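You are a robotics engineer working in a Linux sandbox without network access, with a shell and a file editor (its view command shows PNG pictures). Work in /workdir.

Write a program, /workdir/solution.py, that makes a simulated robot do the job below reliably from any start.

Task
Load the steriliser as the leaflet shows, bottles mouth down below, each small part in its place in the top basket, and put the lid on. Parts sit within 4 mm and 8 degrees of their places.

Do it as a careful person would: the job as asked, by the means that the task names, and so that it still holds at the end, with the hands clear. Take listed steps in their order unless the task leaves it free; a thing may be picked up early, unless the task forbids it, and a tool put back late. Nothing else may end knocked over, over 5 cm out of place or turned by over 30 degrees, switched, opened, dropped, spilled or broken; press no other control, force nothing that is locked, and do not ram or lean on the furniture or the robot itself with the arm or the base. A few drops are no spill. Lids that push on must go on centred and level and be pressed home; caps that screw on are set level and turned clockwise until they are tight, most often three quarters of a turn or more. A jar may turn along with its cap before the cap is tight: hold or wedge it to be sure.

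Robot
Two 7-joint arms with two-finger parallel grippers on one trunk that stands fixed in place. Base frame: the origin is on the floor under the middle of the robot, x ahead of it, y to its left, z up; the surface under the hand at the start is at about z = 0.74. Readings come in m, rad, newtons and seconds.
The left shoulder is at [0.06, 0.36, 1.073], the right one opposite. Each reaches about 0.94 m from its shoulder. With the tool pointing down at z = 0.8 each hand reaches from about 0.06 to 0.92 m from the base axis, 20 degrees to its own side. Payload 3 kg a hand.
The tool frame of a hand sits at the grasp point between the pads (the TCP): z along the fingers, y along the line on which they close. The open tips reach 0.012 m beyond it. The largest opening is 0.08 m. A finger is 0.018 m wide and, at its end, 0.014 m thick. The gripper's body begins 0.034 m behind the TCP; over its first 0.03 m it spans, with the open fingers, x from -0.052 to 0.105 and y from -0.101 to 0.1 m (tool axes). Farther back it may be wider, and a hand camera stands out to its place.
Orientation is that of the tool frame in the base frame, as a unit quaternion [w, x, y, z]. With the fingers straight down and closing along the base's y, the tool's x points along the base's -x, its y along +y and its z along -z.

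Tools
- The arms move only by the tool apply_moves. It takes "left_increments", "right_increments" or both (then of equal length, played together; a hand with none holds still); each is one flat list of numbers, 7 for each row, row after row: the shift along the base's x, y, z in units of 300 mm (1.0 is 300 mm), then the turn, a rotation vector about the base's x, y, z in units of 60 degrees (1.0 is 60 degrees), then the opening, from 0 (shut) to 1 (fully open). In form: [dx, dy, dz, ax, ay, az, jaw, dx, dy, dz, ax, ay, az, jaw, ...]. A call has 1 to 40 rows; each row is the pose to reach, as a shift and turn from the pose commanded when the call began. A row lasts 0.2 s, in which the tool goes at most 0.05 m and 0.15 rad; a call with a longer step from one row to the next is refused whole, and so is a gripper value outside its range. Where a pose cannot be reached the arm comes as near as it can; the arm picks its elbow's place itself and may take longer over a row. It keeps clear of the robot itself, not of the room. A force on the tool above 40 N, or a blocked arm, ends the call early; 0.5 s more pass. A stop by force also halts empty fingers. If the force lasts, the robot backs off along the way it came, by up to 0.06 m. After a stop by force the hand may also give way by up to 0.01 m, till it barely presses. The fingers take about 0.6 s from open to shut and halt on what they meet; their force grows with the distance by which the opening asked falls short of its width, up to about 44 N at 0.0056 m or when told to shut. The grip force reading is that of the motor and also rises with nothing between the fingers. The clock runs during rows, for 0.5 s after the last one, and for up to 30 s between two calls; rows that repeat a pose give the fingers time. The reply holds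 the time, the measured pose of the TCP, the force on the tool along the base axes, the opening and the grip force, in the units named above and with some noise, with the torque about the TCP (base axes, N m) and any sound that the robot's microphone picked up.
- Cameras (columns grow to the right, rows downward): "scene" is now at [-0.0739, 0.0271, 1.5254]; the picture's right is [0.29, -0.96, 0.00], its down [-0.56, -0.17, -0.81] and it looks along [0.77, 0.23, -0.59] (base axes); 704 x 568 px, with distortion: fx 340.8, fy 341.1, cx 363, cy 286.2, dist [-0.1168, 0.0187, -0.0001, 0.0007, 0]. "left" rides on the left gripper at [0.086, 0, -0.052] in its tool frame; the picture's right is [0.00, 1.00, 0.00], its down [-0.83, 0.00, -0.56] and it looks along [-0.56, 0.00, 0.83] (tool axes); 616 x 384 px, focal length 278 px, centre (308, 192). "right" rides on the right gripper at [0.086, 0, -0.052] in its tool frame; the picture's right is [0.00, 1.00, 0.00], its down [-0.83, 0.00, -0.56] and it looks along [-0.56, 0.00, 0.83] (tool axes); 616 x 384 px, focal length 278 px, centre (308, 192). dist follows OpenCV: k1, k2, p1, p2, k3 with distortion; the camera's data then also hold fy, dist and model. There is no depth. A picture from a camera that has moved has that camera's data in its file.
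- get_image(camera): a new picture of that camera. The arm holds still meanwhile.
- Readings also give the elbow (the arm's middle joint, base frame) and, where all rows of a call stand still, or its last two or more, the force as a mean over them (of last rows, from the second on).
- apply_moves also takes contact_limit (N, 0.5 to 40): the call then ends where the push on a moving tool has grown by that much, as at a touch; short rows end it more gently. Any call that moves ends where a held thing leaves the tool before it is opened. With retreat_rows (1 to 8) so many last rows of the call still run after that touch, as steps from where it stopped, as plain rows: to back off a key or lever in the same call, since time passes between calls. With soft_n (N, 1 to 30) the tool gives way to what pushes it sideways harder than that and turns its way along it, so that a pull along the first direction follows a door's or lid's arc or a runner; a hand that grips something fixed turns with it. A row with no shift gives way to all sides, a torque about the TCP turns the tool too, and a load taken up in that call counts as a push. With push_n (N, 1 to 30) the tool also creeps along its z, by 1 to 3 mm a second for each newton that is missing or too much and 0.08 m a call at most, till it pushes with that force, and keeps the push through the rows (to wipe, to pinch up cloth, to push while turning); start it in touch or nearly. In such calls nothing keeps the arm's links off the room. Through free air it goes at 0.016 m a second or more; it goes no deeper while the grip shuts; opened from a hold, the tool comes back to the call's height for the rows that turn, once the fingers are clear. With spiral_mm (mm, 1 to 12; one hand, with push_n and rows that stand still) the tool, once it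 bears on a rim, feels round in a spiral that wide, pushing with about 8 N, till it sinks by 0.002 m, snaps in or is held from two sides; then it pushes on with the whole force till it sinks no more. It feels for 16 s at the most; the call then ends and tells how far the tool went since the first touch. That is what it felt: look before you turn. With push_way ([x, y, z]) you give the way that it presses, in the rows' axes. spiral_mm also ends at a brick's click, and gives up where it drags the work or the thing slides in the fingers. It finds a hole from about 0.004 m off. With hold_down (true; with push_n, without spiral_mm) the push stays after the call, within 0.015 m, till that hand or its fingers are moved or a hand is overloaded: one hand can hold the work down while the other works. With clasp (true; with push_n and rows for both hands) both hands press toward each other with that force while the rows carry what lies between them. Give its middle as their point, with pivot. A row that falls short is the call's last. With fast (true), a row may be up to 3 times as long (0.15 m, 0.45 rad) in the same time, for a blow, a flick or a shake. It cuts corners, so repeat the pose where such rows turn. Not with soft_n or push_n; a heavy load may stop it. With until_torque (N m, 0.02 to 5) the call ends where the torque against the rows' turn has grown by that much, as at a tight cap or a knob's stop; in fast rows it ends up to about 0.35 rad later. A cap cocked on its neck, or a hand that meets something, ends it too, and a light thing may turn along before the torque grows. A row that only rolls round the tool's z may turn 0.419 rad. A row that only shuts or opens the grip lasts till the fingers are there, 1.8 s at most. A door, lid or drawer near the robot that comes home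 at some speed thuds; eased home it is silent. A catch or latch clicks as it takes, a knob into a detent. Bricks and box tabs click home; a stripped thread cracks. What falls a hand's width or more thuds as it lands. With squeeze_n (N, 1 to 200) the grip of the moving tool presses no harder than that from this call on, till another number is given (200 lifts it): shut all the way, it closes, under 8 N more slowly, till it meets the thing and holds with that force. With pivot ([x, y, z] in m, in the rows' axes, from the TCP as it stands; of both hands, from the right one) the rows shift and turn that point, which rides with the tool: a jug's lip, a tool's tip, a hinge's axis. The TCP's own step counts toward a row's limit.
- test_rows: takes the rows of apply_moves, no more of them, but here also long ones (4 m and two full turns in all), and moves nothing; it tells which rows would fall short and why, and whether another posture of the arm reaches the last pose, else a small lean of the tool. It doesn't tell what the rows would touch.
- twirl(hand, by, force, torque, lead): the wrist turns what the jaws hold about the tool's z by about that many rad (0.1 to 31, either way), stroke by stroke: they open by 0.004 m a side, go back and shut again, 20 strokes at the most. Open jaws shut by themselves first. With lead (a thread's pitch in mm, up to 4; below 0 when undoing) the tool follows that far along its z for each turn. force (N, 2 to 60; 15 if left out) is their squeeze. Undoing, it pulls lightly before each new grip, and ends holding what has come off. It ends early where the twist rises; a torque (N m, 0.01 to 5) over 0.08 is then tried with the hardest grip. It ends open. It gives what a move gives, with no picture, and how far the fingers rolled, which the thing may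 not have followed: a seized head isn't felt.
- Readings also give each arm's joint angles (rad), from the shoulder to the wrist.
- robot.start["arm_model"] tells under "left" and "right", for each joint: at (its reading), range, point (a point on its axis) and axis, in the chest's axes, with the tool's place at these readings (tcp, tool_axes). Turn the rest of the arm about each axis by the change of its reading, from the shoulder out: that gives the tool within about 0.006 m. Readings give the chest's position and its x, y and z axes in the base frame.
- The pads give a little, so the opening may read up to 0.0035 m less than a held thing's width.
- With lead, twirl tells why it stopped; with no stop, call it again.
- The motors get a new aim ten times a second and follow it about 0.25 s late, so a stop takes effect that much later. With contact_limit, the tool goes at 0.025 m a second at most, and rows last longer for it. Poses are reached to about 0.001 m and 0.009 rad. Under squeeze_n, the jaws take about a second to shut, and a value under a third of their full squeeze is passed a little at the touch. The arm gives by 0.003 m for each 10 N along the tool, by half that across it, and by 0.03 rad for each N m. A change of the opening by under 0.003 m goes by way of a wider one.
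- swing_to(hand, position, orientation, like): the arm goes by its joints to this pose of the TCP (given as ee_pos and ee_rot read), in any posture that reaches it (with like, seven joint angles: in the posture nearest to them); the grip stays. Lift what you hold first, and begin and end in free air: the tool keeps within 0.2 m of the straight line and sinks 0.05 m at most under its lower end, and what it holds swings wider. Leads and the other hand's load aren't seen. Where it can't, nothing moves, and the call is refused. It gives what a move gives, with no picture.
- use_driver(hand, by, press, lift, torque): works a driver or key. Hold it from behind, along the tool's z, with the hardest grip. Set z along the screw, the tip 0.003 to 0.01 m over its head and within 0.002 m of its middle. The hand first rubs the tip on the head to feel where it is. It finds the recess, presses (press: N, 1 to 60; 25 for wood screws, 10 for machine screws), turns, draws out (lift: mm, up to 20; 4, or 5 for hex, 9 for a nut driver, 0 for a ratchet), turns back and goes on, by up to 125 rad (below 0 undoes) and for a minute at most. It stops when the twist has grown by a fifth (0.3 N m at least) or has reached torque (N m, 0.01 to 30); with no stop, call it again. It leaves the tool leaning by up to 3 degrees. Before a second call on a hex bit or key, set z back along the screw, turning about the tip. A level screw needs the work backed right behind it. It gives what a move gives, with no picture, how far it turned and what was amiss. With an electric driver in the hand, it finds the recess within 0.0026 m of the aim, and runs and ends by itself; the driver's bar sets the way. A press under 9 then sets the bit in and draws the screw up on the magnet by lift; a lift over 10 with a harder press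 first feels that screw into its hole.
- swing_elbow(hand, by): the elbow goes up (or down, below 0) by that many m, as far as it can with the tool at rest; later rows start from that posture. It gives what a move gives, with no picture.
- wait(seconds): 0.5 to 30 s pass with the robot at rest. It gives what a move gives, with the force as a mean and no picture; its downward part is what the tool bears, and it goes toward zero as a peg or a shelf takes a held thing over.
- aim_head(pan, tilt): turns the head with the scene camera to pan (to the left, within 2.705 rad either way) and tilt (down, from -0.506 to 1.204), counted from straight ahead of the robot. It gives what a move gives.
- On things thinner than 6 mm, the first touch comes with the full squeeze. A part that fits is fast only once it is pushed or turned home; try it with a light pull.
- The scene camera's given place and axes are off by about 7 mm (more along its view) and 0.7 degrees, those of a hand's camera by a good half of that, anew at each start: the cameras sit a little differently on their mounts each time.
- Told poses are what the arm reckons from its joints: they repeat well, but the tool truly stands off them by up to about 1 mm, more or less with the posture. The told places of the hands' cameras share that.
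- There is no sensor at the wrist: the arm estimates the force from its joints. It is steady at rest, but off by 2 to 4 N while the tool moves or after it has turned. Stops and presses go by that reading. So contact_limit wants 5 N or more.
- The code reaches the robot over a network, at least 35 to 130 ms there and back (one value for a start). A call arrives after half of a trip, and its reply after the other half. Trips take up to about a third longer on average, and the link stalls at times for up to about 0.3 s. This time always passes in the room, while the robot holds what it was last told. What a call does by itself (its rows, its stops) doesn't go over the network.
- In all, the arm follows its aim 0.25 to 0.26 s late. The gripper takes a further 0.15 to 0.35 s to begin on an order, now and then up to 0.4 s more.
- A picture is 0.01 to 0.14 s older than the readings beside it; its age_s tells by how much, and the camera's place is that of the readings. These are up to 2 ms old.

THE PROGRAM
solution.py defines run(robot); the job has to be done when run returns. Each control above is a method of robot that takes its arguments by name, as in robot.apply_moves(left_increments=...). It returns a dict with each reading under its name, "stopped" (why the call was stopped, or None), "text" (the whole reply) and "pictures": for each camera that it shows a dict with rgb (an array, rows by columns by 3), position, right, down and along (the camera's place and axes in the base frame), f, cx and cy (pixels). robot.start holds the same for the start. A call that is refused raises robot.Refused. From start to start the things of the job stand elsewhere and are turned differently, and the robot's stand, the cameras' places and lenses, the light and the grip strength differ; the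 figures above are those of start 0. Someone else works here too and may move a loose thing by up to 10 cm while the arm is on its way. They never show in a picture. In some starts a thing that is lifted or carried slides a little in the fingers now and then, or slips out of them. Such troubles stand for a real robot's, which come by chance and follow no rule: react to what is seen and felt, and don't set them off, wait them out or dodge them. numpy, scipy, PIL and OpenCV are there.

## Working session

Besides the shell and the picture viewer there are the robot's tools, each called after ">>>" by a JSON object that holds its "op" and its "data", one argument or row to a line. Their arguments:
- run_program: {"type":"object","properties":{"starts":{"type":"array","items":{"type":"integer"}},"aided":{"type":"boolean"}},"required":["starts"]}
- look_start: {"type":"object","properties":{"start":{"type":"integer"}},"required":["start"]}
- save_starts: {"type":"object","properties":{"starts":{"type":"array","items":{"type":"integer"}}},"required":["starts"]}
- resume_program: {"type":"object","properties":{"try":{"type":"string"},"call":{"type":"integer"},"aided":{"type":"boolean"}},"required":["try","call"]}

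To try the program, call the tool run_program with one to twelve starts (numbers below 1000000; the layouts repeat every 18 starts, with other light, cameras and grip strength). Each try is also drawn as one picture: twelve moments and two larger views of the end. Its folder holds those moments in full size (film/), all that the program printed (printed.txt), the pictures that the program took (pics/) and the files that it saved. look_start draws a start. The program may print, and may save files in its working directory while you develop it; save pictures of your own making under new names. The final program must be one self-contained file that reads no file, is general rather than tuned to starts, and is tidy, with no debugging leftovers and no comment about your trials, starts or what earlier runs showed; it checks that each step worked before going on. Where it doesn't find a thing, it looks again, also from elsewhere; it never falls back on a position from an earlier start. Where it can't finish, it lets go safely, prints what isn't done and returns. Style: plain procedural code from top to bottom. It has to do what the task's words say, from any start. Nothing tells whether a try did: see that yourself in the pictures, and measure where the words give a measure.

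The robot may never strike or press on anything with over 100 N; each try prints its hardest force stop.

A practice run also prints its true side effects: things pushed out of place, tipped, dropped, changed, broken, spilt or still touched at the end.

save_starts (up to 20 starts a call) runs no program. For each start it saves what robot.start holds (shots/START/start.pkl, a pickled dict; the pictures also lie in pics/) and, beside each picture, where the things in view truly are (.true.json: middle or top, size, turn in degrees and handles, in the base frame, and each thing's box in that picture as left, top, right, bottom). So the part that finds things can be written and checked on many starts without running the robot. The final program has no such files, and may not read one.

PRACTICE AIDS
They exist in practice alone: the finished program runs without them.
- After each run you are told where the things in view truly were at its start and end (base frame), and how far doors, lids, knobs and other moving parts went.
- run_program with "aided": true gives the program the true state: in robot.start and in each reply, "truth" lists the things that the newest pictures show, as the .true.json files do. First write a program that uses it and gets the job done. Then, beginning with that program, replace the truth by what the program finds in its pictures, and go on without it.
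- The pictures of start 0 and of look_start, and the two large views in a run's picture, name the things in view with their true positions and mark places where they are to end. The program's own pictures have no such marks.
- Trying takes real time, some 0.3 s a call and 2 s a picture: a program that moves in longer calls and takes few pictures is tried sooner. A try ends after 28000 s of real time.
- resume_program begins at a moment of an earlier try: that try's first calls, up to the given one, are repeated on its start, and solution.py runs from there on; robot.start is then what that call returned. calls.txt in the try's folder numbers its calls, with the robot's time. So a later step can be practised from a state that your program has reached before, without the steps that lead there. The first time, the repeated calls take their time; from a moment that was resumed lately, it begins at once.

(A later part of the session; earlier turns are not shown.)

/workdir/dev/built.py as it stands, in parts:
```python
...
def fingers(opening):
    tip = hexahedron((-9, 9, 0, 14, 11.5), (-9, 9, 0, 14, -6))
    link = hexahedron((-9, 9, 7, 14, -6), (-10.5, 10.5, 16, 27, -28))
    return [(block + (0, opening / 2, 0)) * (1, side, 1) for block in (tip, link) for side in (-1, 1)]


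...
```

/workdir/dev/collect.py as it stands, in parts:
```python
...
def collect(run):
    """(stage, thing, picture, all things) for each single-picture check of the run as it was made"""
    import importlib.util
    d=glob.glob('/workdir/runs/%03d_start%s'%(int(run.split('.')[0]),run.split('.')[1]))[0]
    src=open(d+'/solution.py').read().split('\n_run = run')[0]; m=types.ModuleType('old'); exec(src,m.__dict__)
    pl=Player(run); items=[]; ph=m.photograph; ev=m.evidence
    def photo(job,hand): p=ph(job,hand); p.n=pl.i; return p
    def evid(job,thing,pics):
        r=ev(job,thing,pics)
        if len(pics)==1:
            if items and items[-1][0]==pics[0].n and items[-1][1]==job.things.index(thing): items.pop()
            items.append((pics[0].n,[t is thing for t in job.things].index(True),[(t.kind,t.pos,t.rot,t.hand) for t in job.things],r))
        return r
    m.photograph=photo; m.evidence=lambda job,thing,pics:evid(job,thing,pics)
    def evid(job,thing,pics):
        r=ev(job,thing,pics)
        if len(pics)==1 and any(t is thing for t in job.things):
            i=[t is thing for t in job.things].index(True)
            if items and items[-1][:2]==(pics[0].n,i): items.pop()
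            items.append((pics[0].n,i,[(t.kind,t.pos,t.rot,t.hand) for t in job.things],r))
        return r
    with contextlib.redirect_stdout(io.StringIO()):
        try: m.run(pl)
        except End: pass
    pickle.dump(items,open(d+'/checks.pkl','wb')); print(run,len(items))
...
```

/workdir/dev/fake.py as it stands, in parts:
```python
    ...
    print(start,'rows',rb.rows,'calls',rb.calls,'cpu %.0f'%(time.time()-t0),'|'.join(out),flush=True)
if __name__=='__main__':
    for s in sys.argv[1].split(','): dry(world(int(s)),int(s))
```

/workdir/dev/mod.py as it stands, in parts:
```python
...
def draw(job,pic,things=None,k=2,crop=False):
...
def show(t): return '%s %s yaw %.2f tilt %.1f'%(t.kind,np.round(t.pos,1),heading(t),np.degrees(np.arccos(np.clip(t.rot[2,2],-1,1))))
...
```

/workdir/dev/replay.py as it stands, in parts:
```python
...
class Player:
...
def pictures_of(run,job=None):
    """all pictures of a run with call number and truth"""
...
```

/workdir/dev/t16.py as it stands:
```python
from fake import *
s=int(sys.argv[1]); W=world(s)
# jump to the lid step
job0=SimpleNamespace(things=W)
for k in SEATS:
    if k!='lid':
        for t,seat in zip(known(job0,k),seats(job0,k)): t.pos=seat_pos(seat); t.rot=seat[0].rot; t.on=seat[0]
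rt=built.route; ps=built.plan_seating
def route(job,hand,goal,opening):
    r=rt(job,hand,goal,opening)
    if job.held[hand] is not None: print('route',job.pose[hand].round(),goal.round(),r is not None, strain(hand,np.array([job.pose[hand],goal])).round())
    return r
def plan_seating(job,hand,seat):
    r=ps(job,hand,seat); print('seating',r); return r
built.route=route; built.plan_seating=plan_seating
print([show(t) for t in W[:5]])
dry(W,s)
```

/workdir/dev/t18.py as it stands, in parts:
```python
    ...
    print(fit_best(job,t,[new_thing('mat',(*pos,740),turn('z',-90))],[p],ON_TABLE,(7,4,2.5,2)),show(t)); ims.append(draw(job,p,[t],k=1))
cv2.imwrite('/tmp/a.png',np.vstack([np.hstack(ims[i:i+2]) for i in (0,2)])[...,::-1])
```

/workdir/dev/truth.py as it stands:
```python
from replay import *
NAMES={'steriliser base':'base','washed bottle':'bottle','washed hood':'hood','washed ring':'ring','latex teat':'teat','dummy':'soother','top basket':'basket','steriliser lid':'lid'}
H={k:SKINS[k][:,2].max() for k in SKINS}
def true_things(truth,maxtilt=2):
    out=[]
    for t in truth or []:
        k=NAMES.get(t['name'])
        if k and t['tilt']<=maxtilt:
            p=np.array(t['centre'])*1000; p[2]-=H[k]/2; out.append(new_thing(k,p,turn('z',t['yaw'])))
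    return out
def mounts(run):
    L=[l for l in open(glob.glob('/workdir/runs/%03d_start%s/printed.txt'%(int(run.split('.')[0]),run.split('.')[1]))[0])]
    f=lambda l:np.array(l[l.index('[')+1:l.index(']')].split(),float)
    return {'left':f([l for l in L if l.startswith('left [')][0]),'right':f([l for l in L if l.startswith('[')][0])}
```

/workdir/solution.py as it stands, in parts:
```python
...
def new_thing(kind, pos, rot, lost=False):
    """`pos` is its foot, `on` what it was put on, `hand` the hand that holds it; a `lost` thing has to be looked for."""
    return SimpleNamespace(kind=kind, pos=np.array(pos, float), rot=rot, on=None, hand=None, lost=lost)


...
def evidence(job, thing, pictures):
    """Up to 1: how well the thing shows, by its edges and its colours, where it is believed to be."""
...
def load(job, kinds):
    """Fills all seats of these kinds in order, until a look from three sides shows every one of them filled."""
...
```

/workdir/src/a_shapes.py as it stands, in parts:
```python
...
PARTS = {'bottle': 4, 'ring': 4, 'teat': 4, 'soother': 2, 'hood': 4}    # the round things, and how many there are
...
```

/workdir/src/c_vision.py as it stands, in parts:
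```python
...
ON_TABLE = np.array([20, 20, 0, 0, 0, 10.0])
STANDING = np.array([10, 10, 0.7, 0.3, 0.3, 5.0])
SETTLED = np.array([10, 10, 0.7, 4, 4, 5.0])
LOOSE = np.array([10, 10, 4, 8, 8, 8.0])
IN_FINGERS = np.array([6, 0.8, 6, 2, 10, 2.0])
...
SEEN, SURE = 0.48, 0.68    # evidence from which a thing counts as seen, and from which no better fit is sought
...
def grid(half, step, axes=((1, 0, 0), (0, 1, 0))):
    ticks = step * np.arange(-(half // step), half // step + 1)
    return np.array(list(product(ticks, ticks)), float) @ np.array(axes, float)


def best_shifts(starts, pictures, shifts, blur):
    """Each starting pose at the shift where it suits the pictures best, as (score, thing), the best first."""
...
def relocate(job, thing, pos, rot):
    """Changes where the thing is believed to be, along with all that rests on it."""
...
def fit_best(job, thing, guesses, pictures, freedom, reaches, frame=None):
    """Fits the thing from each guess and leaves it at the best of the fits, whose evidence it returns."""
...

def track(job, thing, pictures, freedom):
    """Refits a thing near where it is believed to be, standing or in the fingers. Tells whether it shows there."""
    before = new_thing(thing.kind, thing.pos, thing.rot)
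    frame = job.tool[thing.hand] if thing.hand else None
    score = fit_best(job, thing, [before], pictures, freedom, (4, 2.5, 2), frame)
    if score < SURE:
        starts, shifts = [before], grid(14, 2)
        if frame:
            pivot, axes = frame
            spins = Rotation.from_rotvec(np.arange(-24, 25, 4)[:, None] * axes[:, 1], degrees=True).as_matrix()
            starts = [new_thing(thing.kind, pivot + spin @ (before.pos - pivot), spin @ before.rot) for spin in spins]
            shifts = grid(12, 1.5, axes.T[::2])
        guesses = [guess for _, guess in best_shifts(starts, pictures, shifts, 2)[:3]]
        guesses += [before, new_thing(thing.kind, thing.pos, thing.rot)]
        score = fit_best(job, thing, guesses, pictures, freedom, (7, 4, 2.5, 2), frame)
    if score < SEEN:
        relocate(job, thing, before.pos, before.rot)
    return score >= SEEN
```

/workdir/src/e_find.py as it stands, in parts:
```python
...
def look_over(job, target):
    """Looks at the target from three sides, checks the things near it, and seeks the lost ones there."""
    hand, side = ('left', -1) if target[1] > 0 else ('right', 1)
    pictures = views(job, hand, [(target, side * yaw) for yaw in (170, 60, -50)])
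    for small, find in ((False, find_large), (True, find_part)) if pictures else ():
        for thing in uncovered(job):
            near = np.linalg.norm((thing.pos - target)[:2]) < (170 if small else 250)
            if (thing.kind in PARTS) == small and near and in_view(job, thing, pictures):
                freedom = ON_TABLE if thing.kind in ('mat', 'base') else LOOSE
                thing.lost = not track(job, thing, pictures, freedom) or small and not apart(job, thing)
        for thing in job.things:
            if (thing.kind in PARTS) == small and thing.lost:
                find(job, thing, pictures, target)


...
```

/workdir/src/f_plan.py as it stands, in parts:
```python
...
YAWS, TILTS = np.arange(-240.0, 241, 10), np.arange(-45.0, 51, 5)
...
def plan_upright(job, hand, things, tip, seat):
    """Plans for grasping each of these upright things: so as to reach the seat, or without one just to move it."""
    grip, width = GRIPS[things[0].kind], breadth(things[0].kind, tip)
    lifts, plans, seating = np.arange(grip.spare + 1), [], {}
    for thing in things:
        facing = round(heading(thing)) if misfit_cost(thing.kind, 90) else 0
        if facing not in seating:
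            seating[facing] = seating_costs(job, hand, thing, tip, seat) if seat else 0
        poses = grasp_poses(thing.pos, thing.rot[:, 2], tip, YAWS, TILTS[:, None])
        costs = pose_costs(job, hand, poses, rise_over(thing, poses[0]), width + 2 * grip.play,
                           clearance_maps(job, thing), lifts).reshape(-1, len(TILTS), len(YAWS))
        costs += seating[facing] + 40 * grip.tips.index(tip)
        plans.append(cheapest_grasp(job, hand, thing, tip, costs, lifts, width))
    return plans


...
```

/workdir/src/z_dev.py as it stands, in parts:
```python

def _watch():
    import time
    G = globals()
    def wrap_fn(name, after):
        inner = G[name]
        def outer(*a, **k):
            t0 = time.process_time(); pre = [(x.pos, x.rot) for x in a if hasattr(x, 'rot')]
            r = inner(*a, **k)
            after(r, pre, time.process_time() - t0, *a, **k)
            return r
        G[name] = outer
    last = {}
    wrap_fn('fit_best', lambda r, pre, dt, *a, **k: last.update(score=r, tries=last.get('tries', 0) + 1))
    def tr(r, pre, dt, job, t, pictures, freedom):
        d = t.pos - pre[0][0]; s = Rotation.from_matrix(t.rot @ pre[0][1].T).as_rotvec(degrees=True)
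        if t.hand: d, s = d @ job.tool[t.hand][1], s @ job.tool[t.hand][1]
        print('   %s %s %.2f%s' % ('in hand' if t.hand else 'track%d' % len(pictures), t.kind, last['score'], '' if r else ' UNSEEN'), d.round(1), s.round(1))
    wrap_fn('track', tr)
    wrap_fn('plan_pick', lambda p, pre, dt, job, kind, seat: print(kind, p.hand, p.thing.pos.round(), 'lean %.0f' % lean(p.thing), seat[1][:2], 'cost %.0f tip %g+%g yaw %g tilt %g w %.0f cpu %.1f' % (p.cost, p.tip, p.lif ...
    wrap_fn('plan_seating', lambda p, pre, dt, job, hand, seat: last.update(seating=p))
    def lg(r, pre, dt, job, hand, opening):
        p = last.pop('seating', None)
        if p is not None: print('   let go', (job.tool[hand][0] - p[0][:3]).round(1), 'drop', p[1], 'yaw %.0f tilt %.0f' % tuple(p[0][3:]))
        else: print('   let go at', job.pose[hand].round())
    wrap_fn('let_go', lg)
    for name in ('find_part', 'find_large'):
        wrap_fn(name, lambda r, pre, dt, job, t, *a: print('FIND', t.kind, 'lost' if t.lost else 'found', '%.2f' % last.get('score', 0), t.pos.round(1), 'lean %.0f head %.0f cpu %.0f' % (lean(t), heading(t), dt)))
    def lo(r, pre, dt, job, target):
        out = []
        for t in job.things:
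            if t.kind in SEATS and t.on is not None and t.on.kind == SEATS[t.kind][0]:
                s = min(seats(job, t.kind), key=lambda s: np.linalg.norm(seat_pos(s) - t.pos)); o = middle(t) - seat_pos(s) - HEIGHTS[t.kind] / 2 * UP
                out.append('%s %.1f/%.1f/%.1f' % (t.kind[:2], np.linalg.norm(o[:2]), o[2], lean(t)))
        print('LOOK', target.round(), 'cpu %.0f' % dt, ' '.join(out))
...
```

>>> {"op": "run_program", "data": {
  "starts": [6,7,9,10],
  "aided": true
}}

```text
start 6: the program ran to its end; ended at 634 s after 265 calls; force stops 0; side effects: none; picture: runs/012_start6/film.png
truly, at the start (base frame, m): steriliser base middle [0.656, 0.088, 0.818], turned -85.0 degrees; washed bottle middle [0.864, -0.162, 0.794], turned -90.0 degrees; washed hood middle [0.8, -0.162, 0.765], turned -90.0 degrees; washed ring middle [0.736, -0.162, 0.754], turned -90.0 degrees; latex teat middle [0.672, -0.162, 0.763], turned -90.0 degrees; washed bottle middle [0.864, -0.234, 0.794], turned -90.0 degrees; washed hood middle [0.8, -0.234, 0.765], turned -90.0 degrees; washed ring middle [0.736, -0.234, 0.754], turned -90.0 degrees; latex teat middle [0.672, -0.234, 0.763], turned -90.0 degrees; washed bottle middle [0.864, -0.306, 0.794], turned -90.0 degrees; washed hood middle [0.8, -0.306, 0.765], turned -90.0 degrees; washed ring middle [0.736, -0.306, 0.754], turned -90.0 degrees; latex teat middle [0.672, -0.306, 0.763], turned -90.0 degrees; washed bottle middle [0.864, -0.378, 0.794], turned -90.0 degrees; washed hood middle [0.8, -0.378, 0.765], turned -90.0 degrees; washed ring middle [0.736, -0.378, 0.754], turned -90.0 degrees
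truly, at the end (base frame, m): steriliser base middle [0.656, 0.088, 0.818], turned -85.0 degrees; washed bottle middle [0.624, 0.013, 0.836], turned -95.0 degrees; washed hood middle [0.609, -0.02, 0.915], turned -85.0 degrees; washed ring middle [0.661, 0.037, 0.904], turned -85.0 degrees; latex teat middle [0.605, 0.032, 0.913], turned -85.0 degrees; washed bottle middle [0.703, 0.02, 0.836], turned -125.0 degrees; washed hood middle [0.72, -0.01, 0.915], turned -95.0 degrees; washed ring middle [0.652, 0.141, 0.904], turned -74.0 degrees; latex teat middle [0.596, 0.135, 0.913], turned -95.0 degrees; washed hood middle [0.59, 0.186, 0.915], turned -95.0 degrees; washed ring middle [0.713, 0.093, 0.904], turned -85.0 degrees; latex teat middle [0.717, 0.041, 0.913], turned 119.0 degrees; washed hood middle [0.702, 0.196, 0.915], turned -95.0 degrees; washed ring middle [0.601, 0.083, 0.904], turned -106.0 degrees; dummy middle [0.647, 0.191, 0.916], turned -85.0 degrees; dummy middle [0.665, -0.016, 0.916], turned -85.0 degrees

start 7: the program ran to its end; ended at 655 s after 274 calls; force stops 0; side effects: none; picture: runs/012_start7/film.png
truly, at the start (base frame, m): steriliser base middle [0.612, 0.062, 0.818], turned -106.0 degrees; washed bottle middle [0.83, -0.208, 0.794], turned -89.0 degrees; washed hood middle [0.766, -0.209, 0.765], turned -89.0 degrees; washed ring middle [0.702, -0.21, 0.754], turned -89.0 degrees; latex teat middle [0.638, -0.211, 0.763], turned -89.0 degrees; washed bottle middle [0.831, -0.28, 0.794], turned -89.0 degrees; washed hood middle [0.767, -0.281, 0.765], turned -89.0 degrees; washed ring middle [0.703, -0.282, 0.754], turned -89.0 degrees; latex teat middle [0.639, -0.283, 0.763], turned -89.0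 degrees; washed bottle middle [0.832, -0.352, 0.794], turned -89.0 degrees; washed hood middle [0.768, -0.353, 0.765], turned -89.0 degrees; washed ring middle [0.704, -0.354, 0.754], turned -89.0 degrees; latex teat middle [0.64, -0.355, 0.763], turned -89.0 degrees; washed bottle middle [0.833, -0.424, 0.794], turned -89.0 degrees; washed hood middle [0.769, -0.425, 0.765], turned -89.0 degrees; washed ring middle [0.705, -0.426, 0.754], turned -89.0 degrees
truly, at the end (base frame, m): steriliser base middle [0.612, 0.061, 0.818], turned -106.0 degrees; washed bottle middle [0.555, 0.003, 0.836], turned -85.0 degrees; washed hood middle [0.587, 0.176, 0.915], turned -85.0 degrees; washed ring middle [0.559, 0.076, 0.904], turned -56.0 degrees; latex teat middle [0.572, 0.127, 0.913], turned -85.0 degrees; washed bottle middle [0.632, -0.018, 0.836], turned -106.0 degrees; washed hood middle [0.638, -0.055, 0.915], turned -86.0 degrees; washed ring middle [0.668, 0.046, 0.904], turned -95.0 degrees; latex teat middle [0.68, 0.096, 0.913], turned -80.0 degrees; washed hood middle [0.531, -0.025, 0.915], turned -86.0 degrees; washed ring middle [0.627, 0.111, 0.904], turned -86.0 degrees; latex teat middle [0.653, -0.003, 0.913], turned -85.0 degrees; washed hood middle [0.693, 0.145, 0.915], turned -96.0 degrees; washed ring middle [0.599, 0.011, 0.904], turned -95.0 degrees; latex teat middle [0.544, 0.026, 0.913], turned -93.0 degrees; dummy middle [0.64, 0.161, 0.916], turned -106.0 degrees

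start 9: the program ran to its end; ended at 596 s after 256 calls; force stops 0; side effects: none; picture: runs/012_start9/film.png
truly, at the start (base frame, m): steriliser base middle [0.634, 0.096, 0.818], turned -83.0 degrees; washed bottle middle [0.828, -0.212, 0.794], turned -90.0 degrees; washed hood middle [0.764, -0.212, 0.765], turned -90.0 degrees; washed ring middle [0.7, -0.212, 0.754], turned -90.0 degrees; latex teat middle [0.636, -0.212, 0.763], turned -90.0 degrees; washed bottle middle [0.828, -0.284, 0.794], turned -90.0 degrees; washed hood middle [0.764, -0.284, 0.765], turned -90.0 degrees; washed ring middle [0.7, -0.284, 0.754], turned -90.0 degrees; latex teat middle [0.636, -0.284, 0.763], turned -90.0 degrees; washed bottle middle [0.828, -0.356, 0.794], turned -90.0 degrees; washed hood middle [0.764, -0.356, 0.765], turned -90.0 degrees; washed ring middle [0.7, -0.356, 0.754], turned -90.0 degrees; latex teat middle [0.636, -0.356, 0.763], turned -90.0 degrees; washed bottle middle [0.828, -0.428, 0.794], turned -90.0 degrees; washed hood middle [0.764, -0.428, 0.765], turned -90.0 degrees; washed ring middle [0.7, -0.428, 0.754], turned -90.0 degrees
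truly, at the end (base frame, m): steriliser base middle [0.634, 0.096, 0.818], turned -83.0 degrees; washed bottle middle [0.603, 0.02, 0.836], turned -93.0 degrees; washed hood middle [0.566, 0.192, 0.915], turned -94.0 degrees; washed ring middle [0.641, 0.045, 0.904], turned -84.0 degrees; latex teat middle [0.696, 0.05, 0.913], turned -84.0 degrees; washed bottle middle [0.683, 0.029, 0.836], turned -94.0 degrees; washed hood middle [0.59, -0.013, 0.915], turned -94.0 degrees; washed ring middle [0.629, 0.148, 0.904], turned -73.0 degrees; latex teat middle [0.586, 0.038, 0.913], turned -94.0 degrees; washed hood middle [0.702, -0.001, 0.915], turned -94.0 degrees; washed ring middle [0.691, 0.102, 0.904], turned -83.0 degrees; latex teat middle [0.573, 0.142, 0.913], turned -83.0 degrees; washed hood middle [0.678, 0.205, 0.915], turned -84.0 degrees; washed ring middle [0.579, 0.089, 0.904], turned -113.0 degrees; dummy middle [0.623, 0.199, 0.916], turned -84.0 degrees; dummy middle [0.647, -0.008, 0.916], turned -84.0 degrees

start 10: the program ran to its end; ended at 619 s after 257 calls; force stops 0; side effects: none; picture: runs/012_start10/film.png
truly, at the start (base frame, m): steriliser base middle [0.654, 0.097, 0.818], turned -100.0 degrees; washed bottle middle [0.862, -0.159, 0.794], turned -89.0 degrees; washed hood middle [0.798, -0.161, 0.765], turned -89.0 degrees; washed ring middle [0.734, -0.162, 0.754], turned -89.0 degrees; latex teat middle [0.67, -0.163, 0.763], turned -89.0 degrees; washed bottle middle [0.863, -0.231, 0.794], turned -89.0 degrees; washed hood middle [0.799, -0.233, 0.765], turned -89.0 degrees; washed ring middle [0.735, -0.234, 0.754], turned -89.0 degrees; latex teat middle [0.671, -0.235, 0.763], turned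 -89.0 degrees; washed bottle middle [0.864, -0.303, 0.794], turned -89.0 degrees; washed hood middle [0.8, -0.305, 0.765], turned -89.0 degrees; washed ring middle [0.736, -0.306, 0.754], turned -89.0 degrees; latex teat middle [0.672, -0.307, 0.763], turned -89.0 degrees; washed bottle middle [0.866, -0.375, 0.794], turned -89.0 degrees; washed hood middle [0.802, -0.377, 0.765], turned -89.0 degrees; washed ring middle [0.738, -0.378, 0.754], turned -89.0 degrees
truly, at the end (base frame, m): steriliser base middle [0.654, 0.097, 0.818], turned -100.0 degrees; washed bottle middle [0.602, 0.033, 0.836], turned -100.0 degrees; washed hood middle [0.617, 0.208, 0.915], turned -70.0 degrees; washed ring middle [0.645, 0.045, 0.904], turned -90.0 degrees; latex teat middle [0.701, 0.035, 0.913], turned -81.0 degrees; washed bottle middle [0.682, 0.019, 0.836], turned -141.0 degrees; washed hood middle [0.727, 0.188, 0.915], turned -60.0 degrees; washed ring middle [0.71, 0.086, 0.904], turned -90.0 degrees; latex teat middle [0.718, 0.137, 0.913], turned -60.0 degrees; washed bottle middle [0.706, 0.162, 0.836], turned -91.0 degrees; washed hood middle [0.581, 0.004, 0.915], turned -90.0 degrees; washed ring middle [0.664, 0.148, 0.904], turned -80.0 degrees; latex teat middle [0.591, 0.055, 0.913], turned -90.0 degrees; washed bottle middle [0.625, 0.175, 0.836], turned -90.0 degrees; washed hood middle [0.691, -0.016, 0.915], turned -90.0 degrees; washed ring middle [0.6, 0.106, 0.904], turned -119.0 degrees
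```

```bash
cd /workdir/dev && python3 odd.py 12
```

```text
== 012_start10
bottle right [ 866. -376.  744.] lean 0 [-72. -40.] cost 18 tip 75+0 yaw 0 tilt -10 w 48 cpu 0.4
   track1 bottle 0.71 [-7.   0.5  0.7] [-0.3  3.5  0. ]
bottle right [ 862. -160.  744.] lean 0 [ 72. -40.] cost 30 tip 75+0 yaw 0 tilt -15 w 48 cpu 0.3
   track1 bottle 0.56 [ 2.6 -1.6  0.8] [-1.3 -2.8 -0. ]
   track3 bottle 0.80 [ 4.6  0.3 -0.9] [ 0.2 -3.6  0. ]
lid left [927. 518. 740.] lean 0 [0. 0.] cost 69 tip 42+0 yaw -170 tilt 40 w 34 cpu 0.2
Traceback (most recent call last):
  File "solution.py", line 1456, in run
    head = robot.start['head pan, tilt']; b = known(JOB, 'base')[0]
           ~~~~~~~~~~~^^^^^^^^^^^^^^^^^^
KeyError: 'head pan, tilt'
calls 257 time [619.3] cpu 61
  TRUE bo 2.1/0/0 1.0/0/0 0.1/0/0 1.1/0/0 | ba ? | ri 1.0/1/0 0.8/1/0 1.4/1/0 1.5/1/0 | te ? 1.5/1/0 1.3/1/0 1.4/1/0 | so ? ? | ho 1.1/0/0 1.7/0/0 0.4/0/0 0.9/0/0 | li ?
== 012_start6
bottle right [ 863. -305.  744.] lean 0 [-72.  40.] cost 23 tip 75+0 yaw 40 tilt -15 w 48 cpu 0.4
   in hand bottle 0.77 [-0.9 -0.1  6.2] [ 0.2 -1.2 -0. ]
lid left [901. 498. 740.] lean 0 [0. 0.] cost 46 tip 42+0 yaw -150 tilt 35 w 34 cpu 0.2
Traceback (most recent call last):
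  File "solution.py", line 1456, in run
    head = robot.start['head pan, tilt']; b = known(JOB, 'base')[0]
           ~~~~~~~~~~~^^^^^^^^^^^^^^^^^^
KeyError: 'head pan, tilt'
calls 265 time [634.0] cpu 62
  TRUE bo 0.3/0/0 1.0/0/0 1.6/0/0 0.9/0/0 | ba ? | ri 1.3/1/0 0.9/1/0 0.8/1/0 1.2/1/0 | te 0.3/1/0 ? 0.7/1/0 0.7/1/0 | so ? ? | ho 1.4/0/0 0.9/0/0 0.6/0/0 1.1/0/0 | li ?
== 012_start7
teat right [ 642. -427.  744.] lean 0 [-52.  56.] cost 12 tip 4.5+0 yaw 40 tilt 0 w 23 cpu 1.9
   track1 teat 0.00 UNSEEN [0. 0. 0.] [0. 0. 0.]
Looking again: a teat is no longer where it was
   track3 teat 0.00 UNSEEN [0. 0. 0.] [0. 0. 0.]
FIND teat found 0.75 [ 717.7 -435.9  744.3] lean 0 head -89 cpu 3
soother right [ 577. -286.  745.] lean 5 [104.   0.] cost 6 tip 31.5+0 yaw 120 tilt 0 w 17 cpu 0.4
   in hand soother 0.67 [-4.7  0.5  3.1] [-0.1  0.4  0. ]
lid left [890. 471. 740.] lean 0 [0. 0.] cost 44 tip 42+0 yaw 20 tilt -30 w 34 cpu 0.3
   track1 lid 0.51 [0.6 0.  0.3] [0.2 0.4 1.5]
   in hand lid 0.50 [-1.7  0.1  0.9] [ 0.9 -0.2  1.5]
   in hand lid 0.54 [-1.5 -0.2  1.4] [-0.5  2.8 -0.3]
   in hand lid 0.48 [ 5.3  0.3 -4.7] [0.5 1.2 0.3]
Traceback (most recent call last):
  File "solution.py", line 1456, in run
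    head = robot.start['head pan, tilt']; b = known(JOB, 'base')[0]
           ~~~~~~~~~~~^^^^^^^^^^^^^^^^^^
KeyError: 'head pan, tilt'
calls 274 time [654.5] cpu 73
  TRUE bo 0.5/0/0 0.9/0/0 1.3/0/0 1.9/0/0 | ba ? | ri 0.7/1/0 1.3/1/0 0.9/1/0 2.2/1/0 | te 0.8/1/0 0.5/1/0 ? 2.1/1/0 | so ? ? | ho 0.4/0/0 1.6/0/0 2.1/0/0 1.0/0/0 | li ?
== 012_start9
lid left [883. 462. 740.] lean 0 [0. 0.] cost 42 tip 42+0 yaw -160 tilt 30 w 34 cpu 0.3
Traceback (most recent call last):
  File "solution.py", line 1456, in run
    head = robot.start['head pan, tilt']; b = known(JOB, 'base')[0]
           ~~~~~~~~~~~^^^^^^^^^^^^^^^^^^
KeyError: 'head pan, tilt'
calls 256 time [595.5] cpu 63
  TRUE bo 2.0/0/0 1.3/0/0 0.3/0/0 0.7/0/0 | ba 1.0/0/0/y-1@255 | ri 0.6/1/0 0.9/1/0 1.2/1/0 0.3/1/0 | te 0.9/1/0 0.5/1/0 1.3/1/0 0.2/1/0 | so 1.2/1/0/y0 1.3/1/0/y0 | ho 2.9/0/0 1.8/0/0 0.3/0/0 0.7/0/0 | li ?
```

```bash
cd /workdir && sed -i "s/head = robot.start\['head pan, tilt'\];/head = (0.2, 0.7);/" src/z_dev.py && grep -A12 '^lid' runs/012_start7/printed.txt | cut -c1-130; grep 'FIND lid\|^survey\|^left' runs/012_start7/printed.txt | cut -c1-250; cd dev && cat > t19.py <<'EOF'
"""replay RUN with its own solution and draw what each track call saw: t19.py RUN kind [first n]"""
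from truth import *
import io,contextlib
def tracks(run):
    d=glob.glob('/workdir/runs/%03d_start%s'%(int(run.split('.')[0]),run.split('.')[1]))[0]
    if os.path.exists(d+'/tracks.pkl'): return pickle.load(open(d+'/tracks.pkl','rb'))
    src=open(d+'/solution.py').read().split('\ndef _watch')[0]; m=types.ModuleType('old'); exec(src,m.__dict__)
    pl=Player(run); items=[]; ph=m.photograph
    def photo(job,hand): p=ph(job,hand); p.n=pl.i; return p
    def snap(job): return [(t.kind,t.pos,t.rot,t.hand,t.lost,[u is t.on for u in job.things].index(True) if t.on else None) for t in job.things]
    def hook(name):
        inner=getattr(m,name)
        def outer(job,thing,pics,arg):
            before=snap(job); r=inner(job,thing,pics,arg)
            items.append(dict(fn=name,i=[t is thing for t in job.things].index(True),kind=thing.kind,ns=[p.n for p in pics],before=before,after=snap(job),arg=arg,r=r,tool=dict(job.tool),mount=dict(job.mount))); return r
        setattr(m,name,outer)
    for name in ('track','find_part','find_large'): hook(name)
    m.photograph=photo
    with contextlib.redirect_stdout(io.StringIO()):
        try: m.run(pl)
        except End as e: print(e,file=sys.stderr)
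    pickle.dump(items,open(d+'/tracks.pkl','wb')); return items
import os
_P={}
def scene(run,item,when='after'):
    if run not in _P: _P.clear(); _P[run]=pictures_of(run)
    job,out,get=_P[run]; job.mount=dict(item['mount']); job.tool=item['tool']; ns=[o[0] for o in out]
    job.things=[new_thing(*t[:3],lost=t[4]) for t in item[when]]
    for t,s in zip(job.things,item[when]): t.hand=s[3]; t.on=None if s[5] is None else job.things[s[5]]
    return job,job.things[item['i']],[get(ns.index(n)) for n in item['ns']]
if __name__=='__main__':
    run=sys.argv[1]; I=[i for i in tracks(run) if i['kind'] in sys.argv[2].split(',')]; ims=[]
    print([(k,i['fn'][:6],i['ns'][0]) for k,i in enumerate(I)])
    for k in sys.argv[3].split(','):
        job,t,P=scene(run,I[int(k)]); print(k,show(t),'%.2f'%evidence(job,t,P))
        ims+=[draw(job,p,[t],k=1)[::-1,::-1] for p in P]
    ims+=[ims[0]*0]*(len(ims)%2)
    cv2.imwrite('/tmp/a.png',np.vstack([np.hstack(ims[i:i+2]) for i in range(0,len(ims),2)])[...,::-1])
EOF
python3 t19.py 12.7 lid 1,2,3,4
```

```text
lid left [890. 471. 740.] lean 0 [0. 0.] cost 44 tip 42+0 yaw 20 tilt -30 w 34 cpu 0.3
   track1 lid 0.51 [0.6 0.  0.3] [0.2 0.4 1.5]
   in hand lid 0.50 [-1.7  0.1  0.9] [ 0.9 -0.2  1.5]
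   track1 basket 0.63 [0.8 0.2 0.5] [0.1 0.1 0. ]
   in hand lid 0.54 [-1.5 -0.2  1.4] [-0.5  2.8 -0.3]
   track1 basket 0.70 [-0.5  0.2  0.2] [-0.   0.1 -0.1]
   in hand lid 0.48 [ 5.3  0.3 -4.7] [0.5 1.2 0.3]
   track1 basket 0.70 [0.2 0.2 0.2] [-0.   0.1  0.1]
   let go [ 0.3 -0.2 -0.3] drop 0 yaw 12 tilt -34
   track1 lid 0.66 [-1.6 -0.4 -0.8] [-0.2  0.4 -0.4]
   track3 lid 0.76 [-1.5 -0.4 -0.2] [ 0.  -0.7  0.1]
LOOK [613.  61. 860.] cpu 1 ba 0.3/1.3/0.2 li 1.3/-1.0/0.3 bo 0.4/-0.1/0.4 bo 0.2/-0.3/0.4 bo 0.2/-0.3/0.7 bo 0.7/-0.7/0.4 ri 0.9/
The steriliser is loaded and its lid is on.
FIND lid found 0.71 [889.2 470.1 740. ] lean 0 head -97 cpu 3
left [ 1.28 -1.14  0.15 -0.24 -0.14  0.08]
survey cpu 34 [('mat', [704.3, -318.9, 740.0], -89), ('base', [613.1, 61.6, 740.0], -106), ('basket', [620.3, 390.8, 740.0], -88), ('lid', [890.1, 470.6, 740.0], -97), ('leaflet', [802.0, 61.1, 743.0], -90)]
[(0, 'find_l', 2), (1, 'track', 248), (2, 'track', 252), (3, 'track', 257), (4, 'track', 262), (5, 'track', 266), (6, 'track', 269)]
1 lid [890.7 470.7 740.3] yaw -95.70 tilt 0.4 0.51
2 lid [614.   60.3 955.9] yaw -107.73 tilt 0.3 0.50
3 lid [615.8  60.4 955.7] yaw -105.05 tilt 2.7 0.54
4 lid [605.7  59.6 957.6] yaw -106.14 tilt 1.2 0.48
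```

View /tmp/a.png

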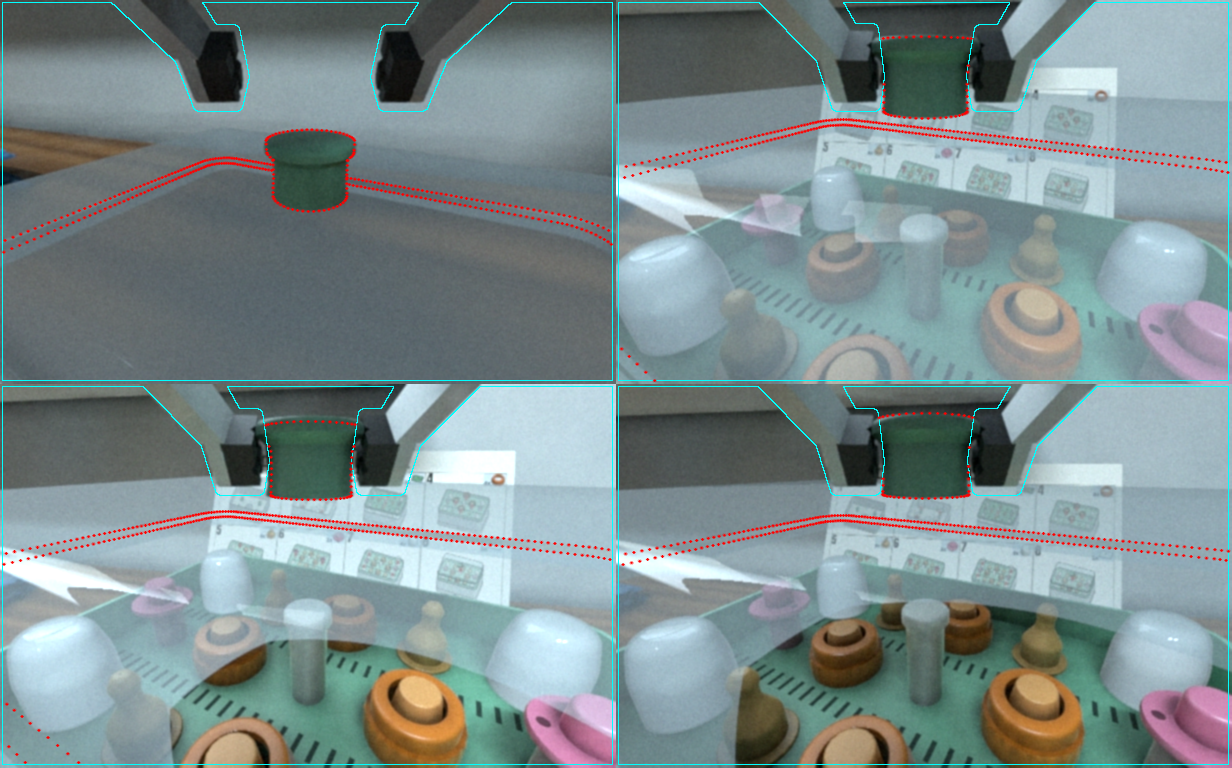

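```bash
cd /workdir && python3 - <<'EOF'
s=open('src/c_vision.py').read()
old=s[s.index("def track("):]
new='''def track(job, thing, pictures, freedom):
    """Refits a thing near where it is believed to be, standing or in the fingers. Tells whether it shows there."""
    before = new_thing(thing.kind, thing.pos, thing.rot)
    frame = job.tool[thing.hand] if thing.hand else None
    score = fit_best(job, thing, [before], pictures, freedom, (4, 2.5, 2), frame)
    if score < SURE:
        nearest, starts, shifts = (thing.pos, thing.rot), [before], grid(14, 2)
        if frame:
            pivot, axes = frame
            spins = Rotation.from_rotvec(np.arange(-24, 25, 4)[:, None] * axes[:, 1], degrees=True).as_matrix()
            starts = [new_thing(thing.kind, pivot + spin @ (before.pos - pivot), spin @ before.rot) for spin in spins]
            shifts = grid(12, 1.5, axes.T[::2])
        guesses = [guess for _, guess in best_shifts(starts, pictures, shifts, 2)[:3]] + [before]
        farther = fit_best(job, thing, guesses, pictures, freedom, (7, 4, 2.5, 2), frame)
        if farther > score + 0.05:
            score = farther
        else:
            relocate(job, thing, *nearest)
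    if score < SEEN:
        relocate(job, thing, before.pos, before.rot)
    return score >= SEEN

'''
s=s.replace(old,new).replace("SETTLED = np.array([10, 10, 0.7, 4, 4, 5.0])\n","")
open('src/c_vision.py','w').write(s)
s=open('src/g_job.py').read()
s=s.replace("SETTLED","STANDING")
open('src/g_job.py','w').write(s)
s=open('src/e_find.py').read()
s=s.replace("""                freedom = ON_TABLE if thing.kind in ('mat', 'base') else LOOSE
""","""                on_mat = thing.on and thing.on.kind == 'mat'
                freedom = ON_TABLE if thing.kind in ('mat', 'base') else STANDING if on_mat else LOOSE
""")
open('src/e_find.py','w').write(s)
s=open('src/f_plan.py').read()
s=s.replace("""        costs += seating[facing] + 40 * grip.tips.index(tip)
""","""        costs += seating[facing] + 40 * grip.tips.index(tip)
        if thing.kind not in PARTS:    # a low camera comes close to a broad thing, and sees little of its rim
            costs += 3 * np.maximum(-TILTS[:, None], 0)
""")
open('src/f_plan.py','w').write(s)
s=open('src/z_dev.py').read()
s=s.replace("wrap_fn('fit_best', lambda r, pre, dt, *a, **k: last.update(score=r, tries=last.get('tries', 0) + 1))","wrap_fn('fit_best', lambda r, pre, dt, *a, **k: last.update(score=r))")
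s=s.replace("len(pictures), t.kind, last['score'],","len(pictures), t.kind, evidence(job, t, pictures) if r else last['score'],")
open('src/z_dev.py','w').write(s)
EOF
./build.sh; cd dev; for s in 1 4 7 10 11; do python3 t16.py $s 2>&1 | tail -1 | cut -c1-200; done
```

```text
1475 ../solution.py
1 rows 416 calls 26 cpu 2 liL 46 t42+0/35
4 rows 417 calls 26 cpu 2 liL 47 t42+0/35
7 rows 413 calls 26 cpu 2 liL 46 t42+0/35
10 rows 413 calls 26 cpu 2 liL 68 t42+0/40
11 rows 415 calls 26 cpu 2 liL 74 t42+0/40
```

>>> {"op": "run_program", "data": {
  "starts": [1,11,13,17],
  "aided": true
}}

```text
start 1: the program ran to its end; ended at 631 s after 266 calls; force stops 0; side effects: none; picture: runs/013_start1/film.png
truly, at the start (base frame, m): steriliser base middle [0.689, 0.071, 0.818], turned -89.0 degrees; washed bottle middle [0.86, -0.162, 0.794], turned -90.0 degrees; washed hood middle [0.796, -0.162, 0.765], turned -90.0 degrees; washed ring middle [0.732, -0.162, 0.754], turned -90.0 degrees; latex teat middle [0.668, -0.162, 0.763], turned -90.0 degrees; washed bottle middle [0.86, -0.234, 0.794], turned -90.0 degrees; washed hood middle [0.796, -0.234, 0.765], turned -90.0 degrees; washed ring middle [0.732, -0.234, 0.754], turned -90.0 degrees; latex teat middle [0.668, -0.234, 0.763], turned -90.0 degrees; washed bottle middle [0.861, -0.306, 0.794], turned -90.0 degrees; washed hood middle [0.797, -0.306, 0.765], turned -90.0 degrees; washed ring middle [0.733, -0.306, 0.754], turned -90.0 degrees; latex teat middle [0.669, -0.306, 0.763], turned -90.0 degrees; washed bottle middle [0.861, -0.378, 0.794], turned -90.0 degrees; washed hood middle [0.797, -0.378, 0.765], turned -90.0 degrees; washed ring middle [0.733, -0.378, 0.754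], turned -90.0 degrees
truly, at the end (base frame, m): steriliser base middle [0.689, 0.071, 0.818], turned -89.0 degrees; washed bottle middle [0.651, -0.002, 0.836], turned -99.0 degrees; washed hood middle [0.634, -0.034, 0.915], turned -99.0 degrees; washed ring middle [0.632, 0.07, 0.904], turned -60.0 degrees; latex teat middle [0.634, 0.018, 0.913], turned -98.0 degrees; washed bottle middle [0.731, -0.001, 0.836], turned -129.0 degrees; washed hood middle [0.63, 0.173, 0.915], turned -89.0 degrees; washed ring middle [0.688, 0.123, 0.904], turned -68.0 degrees; latex teat middle [0.746, 0.02, 0.913], turned -89.0 degrees; washed hood middle [0.746, -0.032, 0.915], turned -89.0 degrees; washed ring middle [0.745, 0.072, 0.904], turned -89.0 degrees; latex teat middle [0.631, 0.122, 0.913], turned -89.0 degrees; washed hood middle [0.742, 0.175, 0.915], turned -93.0 degrees; washed ring middle [0.69, 0.02, 0.904], turned -79.0 degrees; latex teat middle [0.744, 0.123, 0.913], turned -90.0 degrees; dummy middle [0.691, -0.034, 0.916], turned -92.0 degrees

start 11: the program ran to its end; ended at 605 s after 258 calls; force stops 0; side effects: none; picture: runs/013_start11/film.png
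truly, at the start (base frame, m): steriliser base middle [0.663, 0.122, 0.818], turned -107.0 degrees; washed bottle middle [0.858, -0.162, 0.794], turned -90.0 degrees; washed hood middle [0.794, -0.162, 0.765], turned -90.0 degrees; washed ring middle [0.73, -0.161, 0.754], turned -90.0 degrees; latex teat middle [0.666, -0.161, 0.763], turned -90.0 degrees; washed bottle middle [0.858, -0.234, 0.794], turned -90.0 degrees; washed hood middle [0.794, -0.234, 0.765], turned -90.0 degrees; washed ring middle [0.73, -0.233, 0.754], turned -90.0 degrees; latex teat middle [0.666, -0.233, 0.763], turned -90.0 degrees; washed bottle middle [0.858, -0.306, 0.794], turned -90.0 degrees; washed hood middle [0.794, -0.306, 0.765], turned -90.0 degrees; washed ring middle [0.73, -0.305, 0.754], turned -90.0 degrees; latex teat middle [0.666, -0.305, 0.763], turned -90.0 degrees; washed bottle middle [0.857, -0.378, 0.794], turned -90.0 degrees; washed hood middle [0.793, -0.378, 0.765], turned -90.0 degrees; washed ring middle [0.729, -0.377, 0.754], turned -90.0 degrees
truly, at the end (base frame, m): steriliser base middle [0.663, 0.122, 0.818], turned -107.0 degrees; washed hood middle [0.747, 0.206, 0.915], turned -57.0 degrees; washed ring middle [0.648, 0.073, 0.904], turned -107.0 degrees; latex teat middle [0.595, 0.089, 0.913], turned -107.0 degrees; washed bottle middle [0.679, 0.042, 0.836], turned -97.0 degrees; washed hood middle [0.64, 0.237, 0.915], turned -57.0 degrees; washed ring middle [0.717, 0.106, 0.904], turned -96.0 degrees; latex teat middle [0.624, 0.188, 0.913], turned -67.0 degrees; washed hood middle [0.579, 0.039, 0.915], turned -87.0 degrees; washed ring middle [0.678, 0.173, 0.904], turned -77.0 degrees; latex teat middle [0.731, 0.156, 0.913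], turned -86.0 degrees; washed hood middle [0.687, 0.006, 0.915], turned -97.0 degrees; washed ring middle [0.609, 0.138, 0.904], turned -77.0 degrees; latex teat middle [0.702, 0.056, 0.913], turned -97.0 degrees; dummy middle [0.633, 0.023, 0.916], turned -107.0 degrees; dummy middle [0.692, 0.221, 0.916], turned -107.0 degrees

start 13: the program ran to its end; ended at 650 s after 274 calls; force stops 0; side effects: none; picture: runs/013_start13/film.png
truly, at the start (base frame, m): steriliser base middle [0.651, 0.1, 0.818], turned -112.0 degrees; washed bottle middle [0.863, -0.159, 0.794], turned -89.0 degrees; washed hood middle [0.799, -0.16, 0.765], turned -89.0 degrees; washed ring middle [0.735, -0.161, 0.754], turned -89.0 degrees; latex teat middle [0.671, -0.162, 0.763], turned -89.0 degrees; washed bottle middle [0.864, -0.231, 0.794], turned -89.0 degrees; washed hood middle [0.8, -0.232, 0.765], turned -89.0 degrees; washed ring middle [0.736, -0.233, 0.754], turned -89.0 degrees; latex teat middle [0.672, -0.234, 0.763], turned -89.0 degrees; washed bottle middle [0.865, -0.303, 0.794], turned -89.0 degrees; washed hood middle [0.801, -0.304, 0.765], turned -89.0 degrees; washed ring middle [0.737, -0.305, 0.754], turned -89.0 degrees; latex teat middle [0.673, -0.306, 0.763], turned -89.0 degrees; washed bottle middle [0.866, -0.375, 0.794], turned -89.0 degrees; washed hood middle [0.802, -0.376, 0.765], turned -89.0 degrees; washed ring middle [0.738, -0.377, 0.754], turned -89.0 degrees
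truly, at the end (base frame, m): steriliser base middle [0.651, 0.1, 0.818], turned -112.0 degrees; washed hood middle [0.744, 0.175, 0.915], turned -62.0 degrees; washed ring middle [0.633, 0.051, 0.904], turned -82.0 degrees; latex teat middle [0.685, 0.031, 0.913], turned -82.0 degrees; washed bottle middle [0.662, 0.018, 0.836], turned -92.0 degrees; washed hood middle [0.639, 0.216, 0.915], turned -62.0 degrees; washed ring middle [0.705, 0.079, 0.904], turned -93.0 degrees; latex teat middle [0.724, 0.127, 0.913], turned -102.0 degrees; washed hood middle [0.665, -0.019, 0.915], turned -72.0 degrees; washed ring middle [0.672, 0.148, 0.904], turned -83.0 degrees; latex teat middle [0.58, 0.072, 0.913], turned -116.0 degrees; washed hood middle [0.561, 0.024, 0.915], turned -92.0 degrees; washed ring middle [0.601, 0.121, 0.904], turned -131.0 degrees; latex teat middle [0.62, 0.169, 0.913], turned -82.0 degrees; dummy middle [0.614, 0.003, 0.916], turned -112.0 degrees; dummy middle [0.691, 0.195, 0.916], turned -112.0 degrees

start 17: the program ran to its end; ended at 2990 s after 1781 calls; force stops 0; side effects: none; picture: runs/013_start17/film.png
truly, at the start (base frame, m): steriliser base middle [0.684, 0.027, 0.818], turned -82.0 degrees; washed bottle middle [0.863, -0.255, 0.794], turned -89.0 degrees; washed hood middle [0.799, -0.256, 0.765], turned -89.0 degrees; washed ring middle [0.735, -0.258, 0.754], turned -89.0 degrees; latex teat middle [0.671, -0.259, 0.763], turned -89.0 degrees; washed bottle middle [0.864, -0.327, 0.794], turned -89.0 degrees; washed hood middle [0.8, -0.328, 0.765], turned -89.0 degrees; washed ring middle [0.736, -0.33, 0.754], turned -89.0 degrees; latex teat middle [0.672, -0.331, 0.763], turned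 -89.0 degrees; washed bottle middle [0.866, -0.399, 0.794], turned -89.0 degrees; washed hood middle [0.802, -0.4, 0.765], turned -89.0 degrees; washed ring middle [0.738, -0.402, 0.754], turned -89.0 degrees; latex teat middle [0.674, -0.403, 0.763], turned -89.0 degrees; washed bottle middle [0.868, -0.471, 0.794], turned -89.0 degrees; washed hood middle [0.804, -0.472, 0.765], turned -89.0 degrees; washed ring middle [0.74, -0.474, 0.754], turned -89.0 degrees
truly, at the end (base frame, m): steriliser base middle [0.684, 0.027, 0.818], turned -82.0 degrees; washed bottle middle [0.714, 0.104, 0.836], turned -92.0 degrees; washed hood middle [0.443, -0.122, 0.761], turned 54.0 degrees; washed ring middle [0.693, -0.024, 0.904], turned -81.0 degrees; latex teat middle [0.637, -0.033, 0.913], turned -81.0 degrees; washed bottle middle [0.735, -0.039, 0.836], turned -122.0 degrees; washed hood middle [0.8, -0.328, 0.765], turned -89.0 degrees; washed ring middle [0.677, 0.078, 0.904], turned -71.0 degrees; latex teat middle [0.621, 0.068, 0.913], turned -101.0 degrees; washed bottle middle [0.634, 0.094, 0.836], turned -41.0 degrees; washed hood middle [0.802, -0.4, 0.765], turned -89.0 degrees; washed ring middle [0.74, 0.035, 0.904], turned -81.0 degrees; latex teat middle [0.732, 0.087, 0.913], turned -90.0 degrees; washed bottle middle [0.655, -0.051, 0.836], turned -82.0 degrees; washed hood middle [0.804, -0.472, 0.765], turned -89.0 degrees; washed ring middle [0.629, 0.018, 0.904], turned -96.0 degrees
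```

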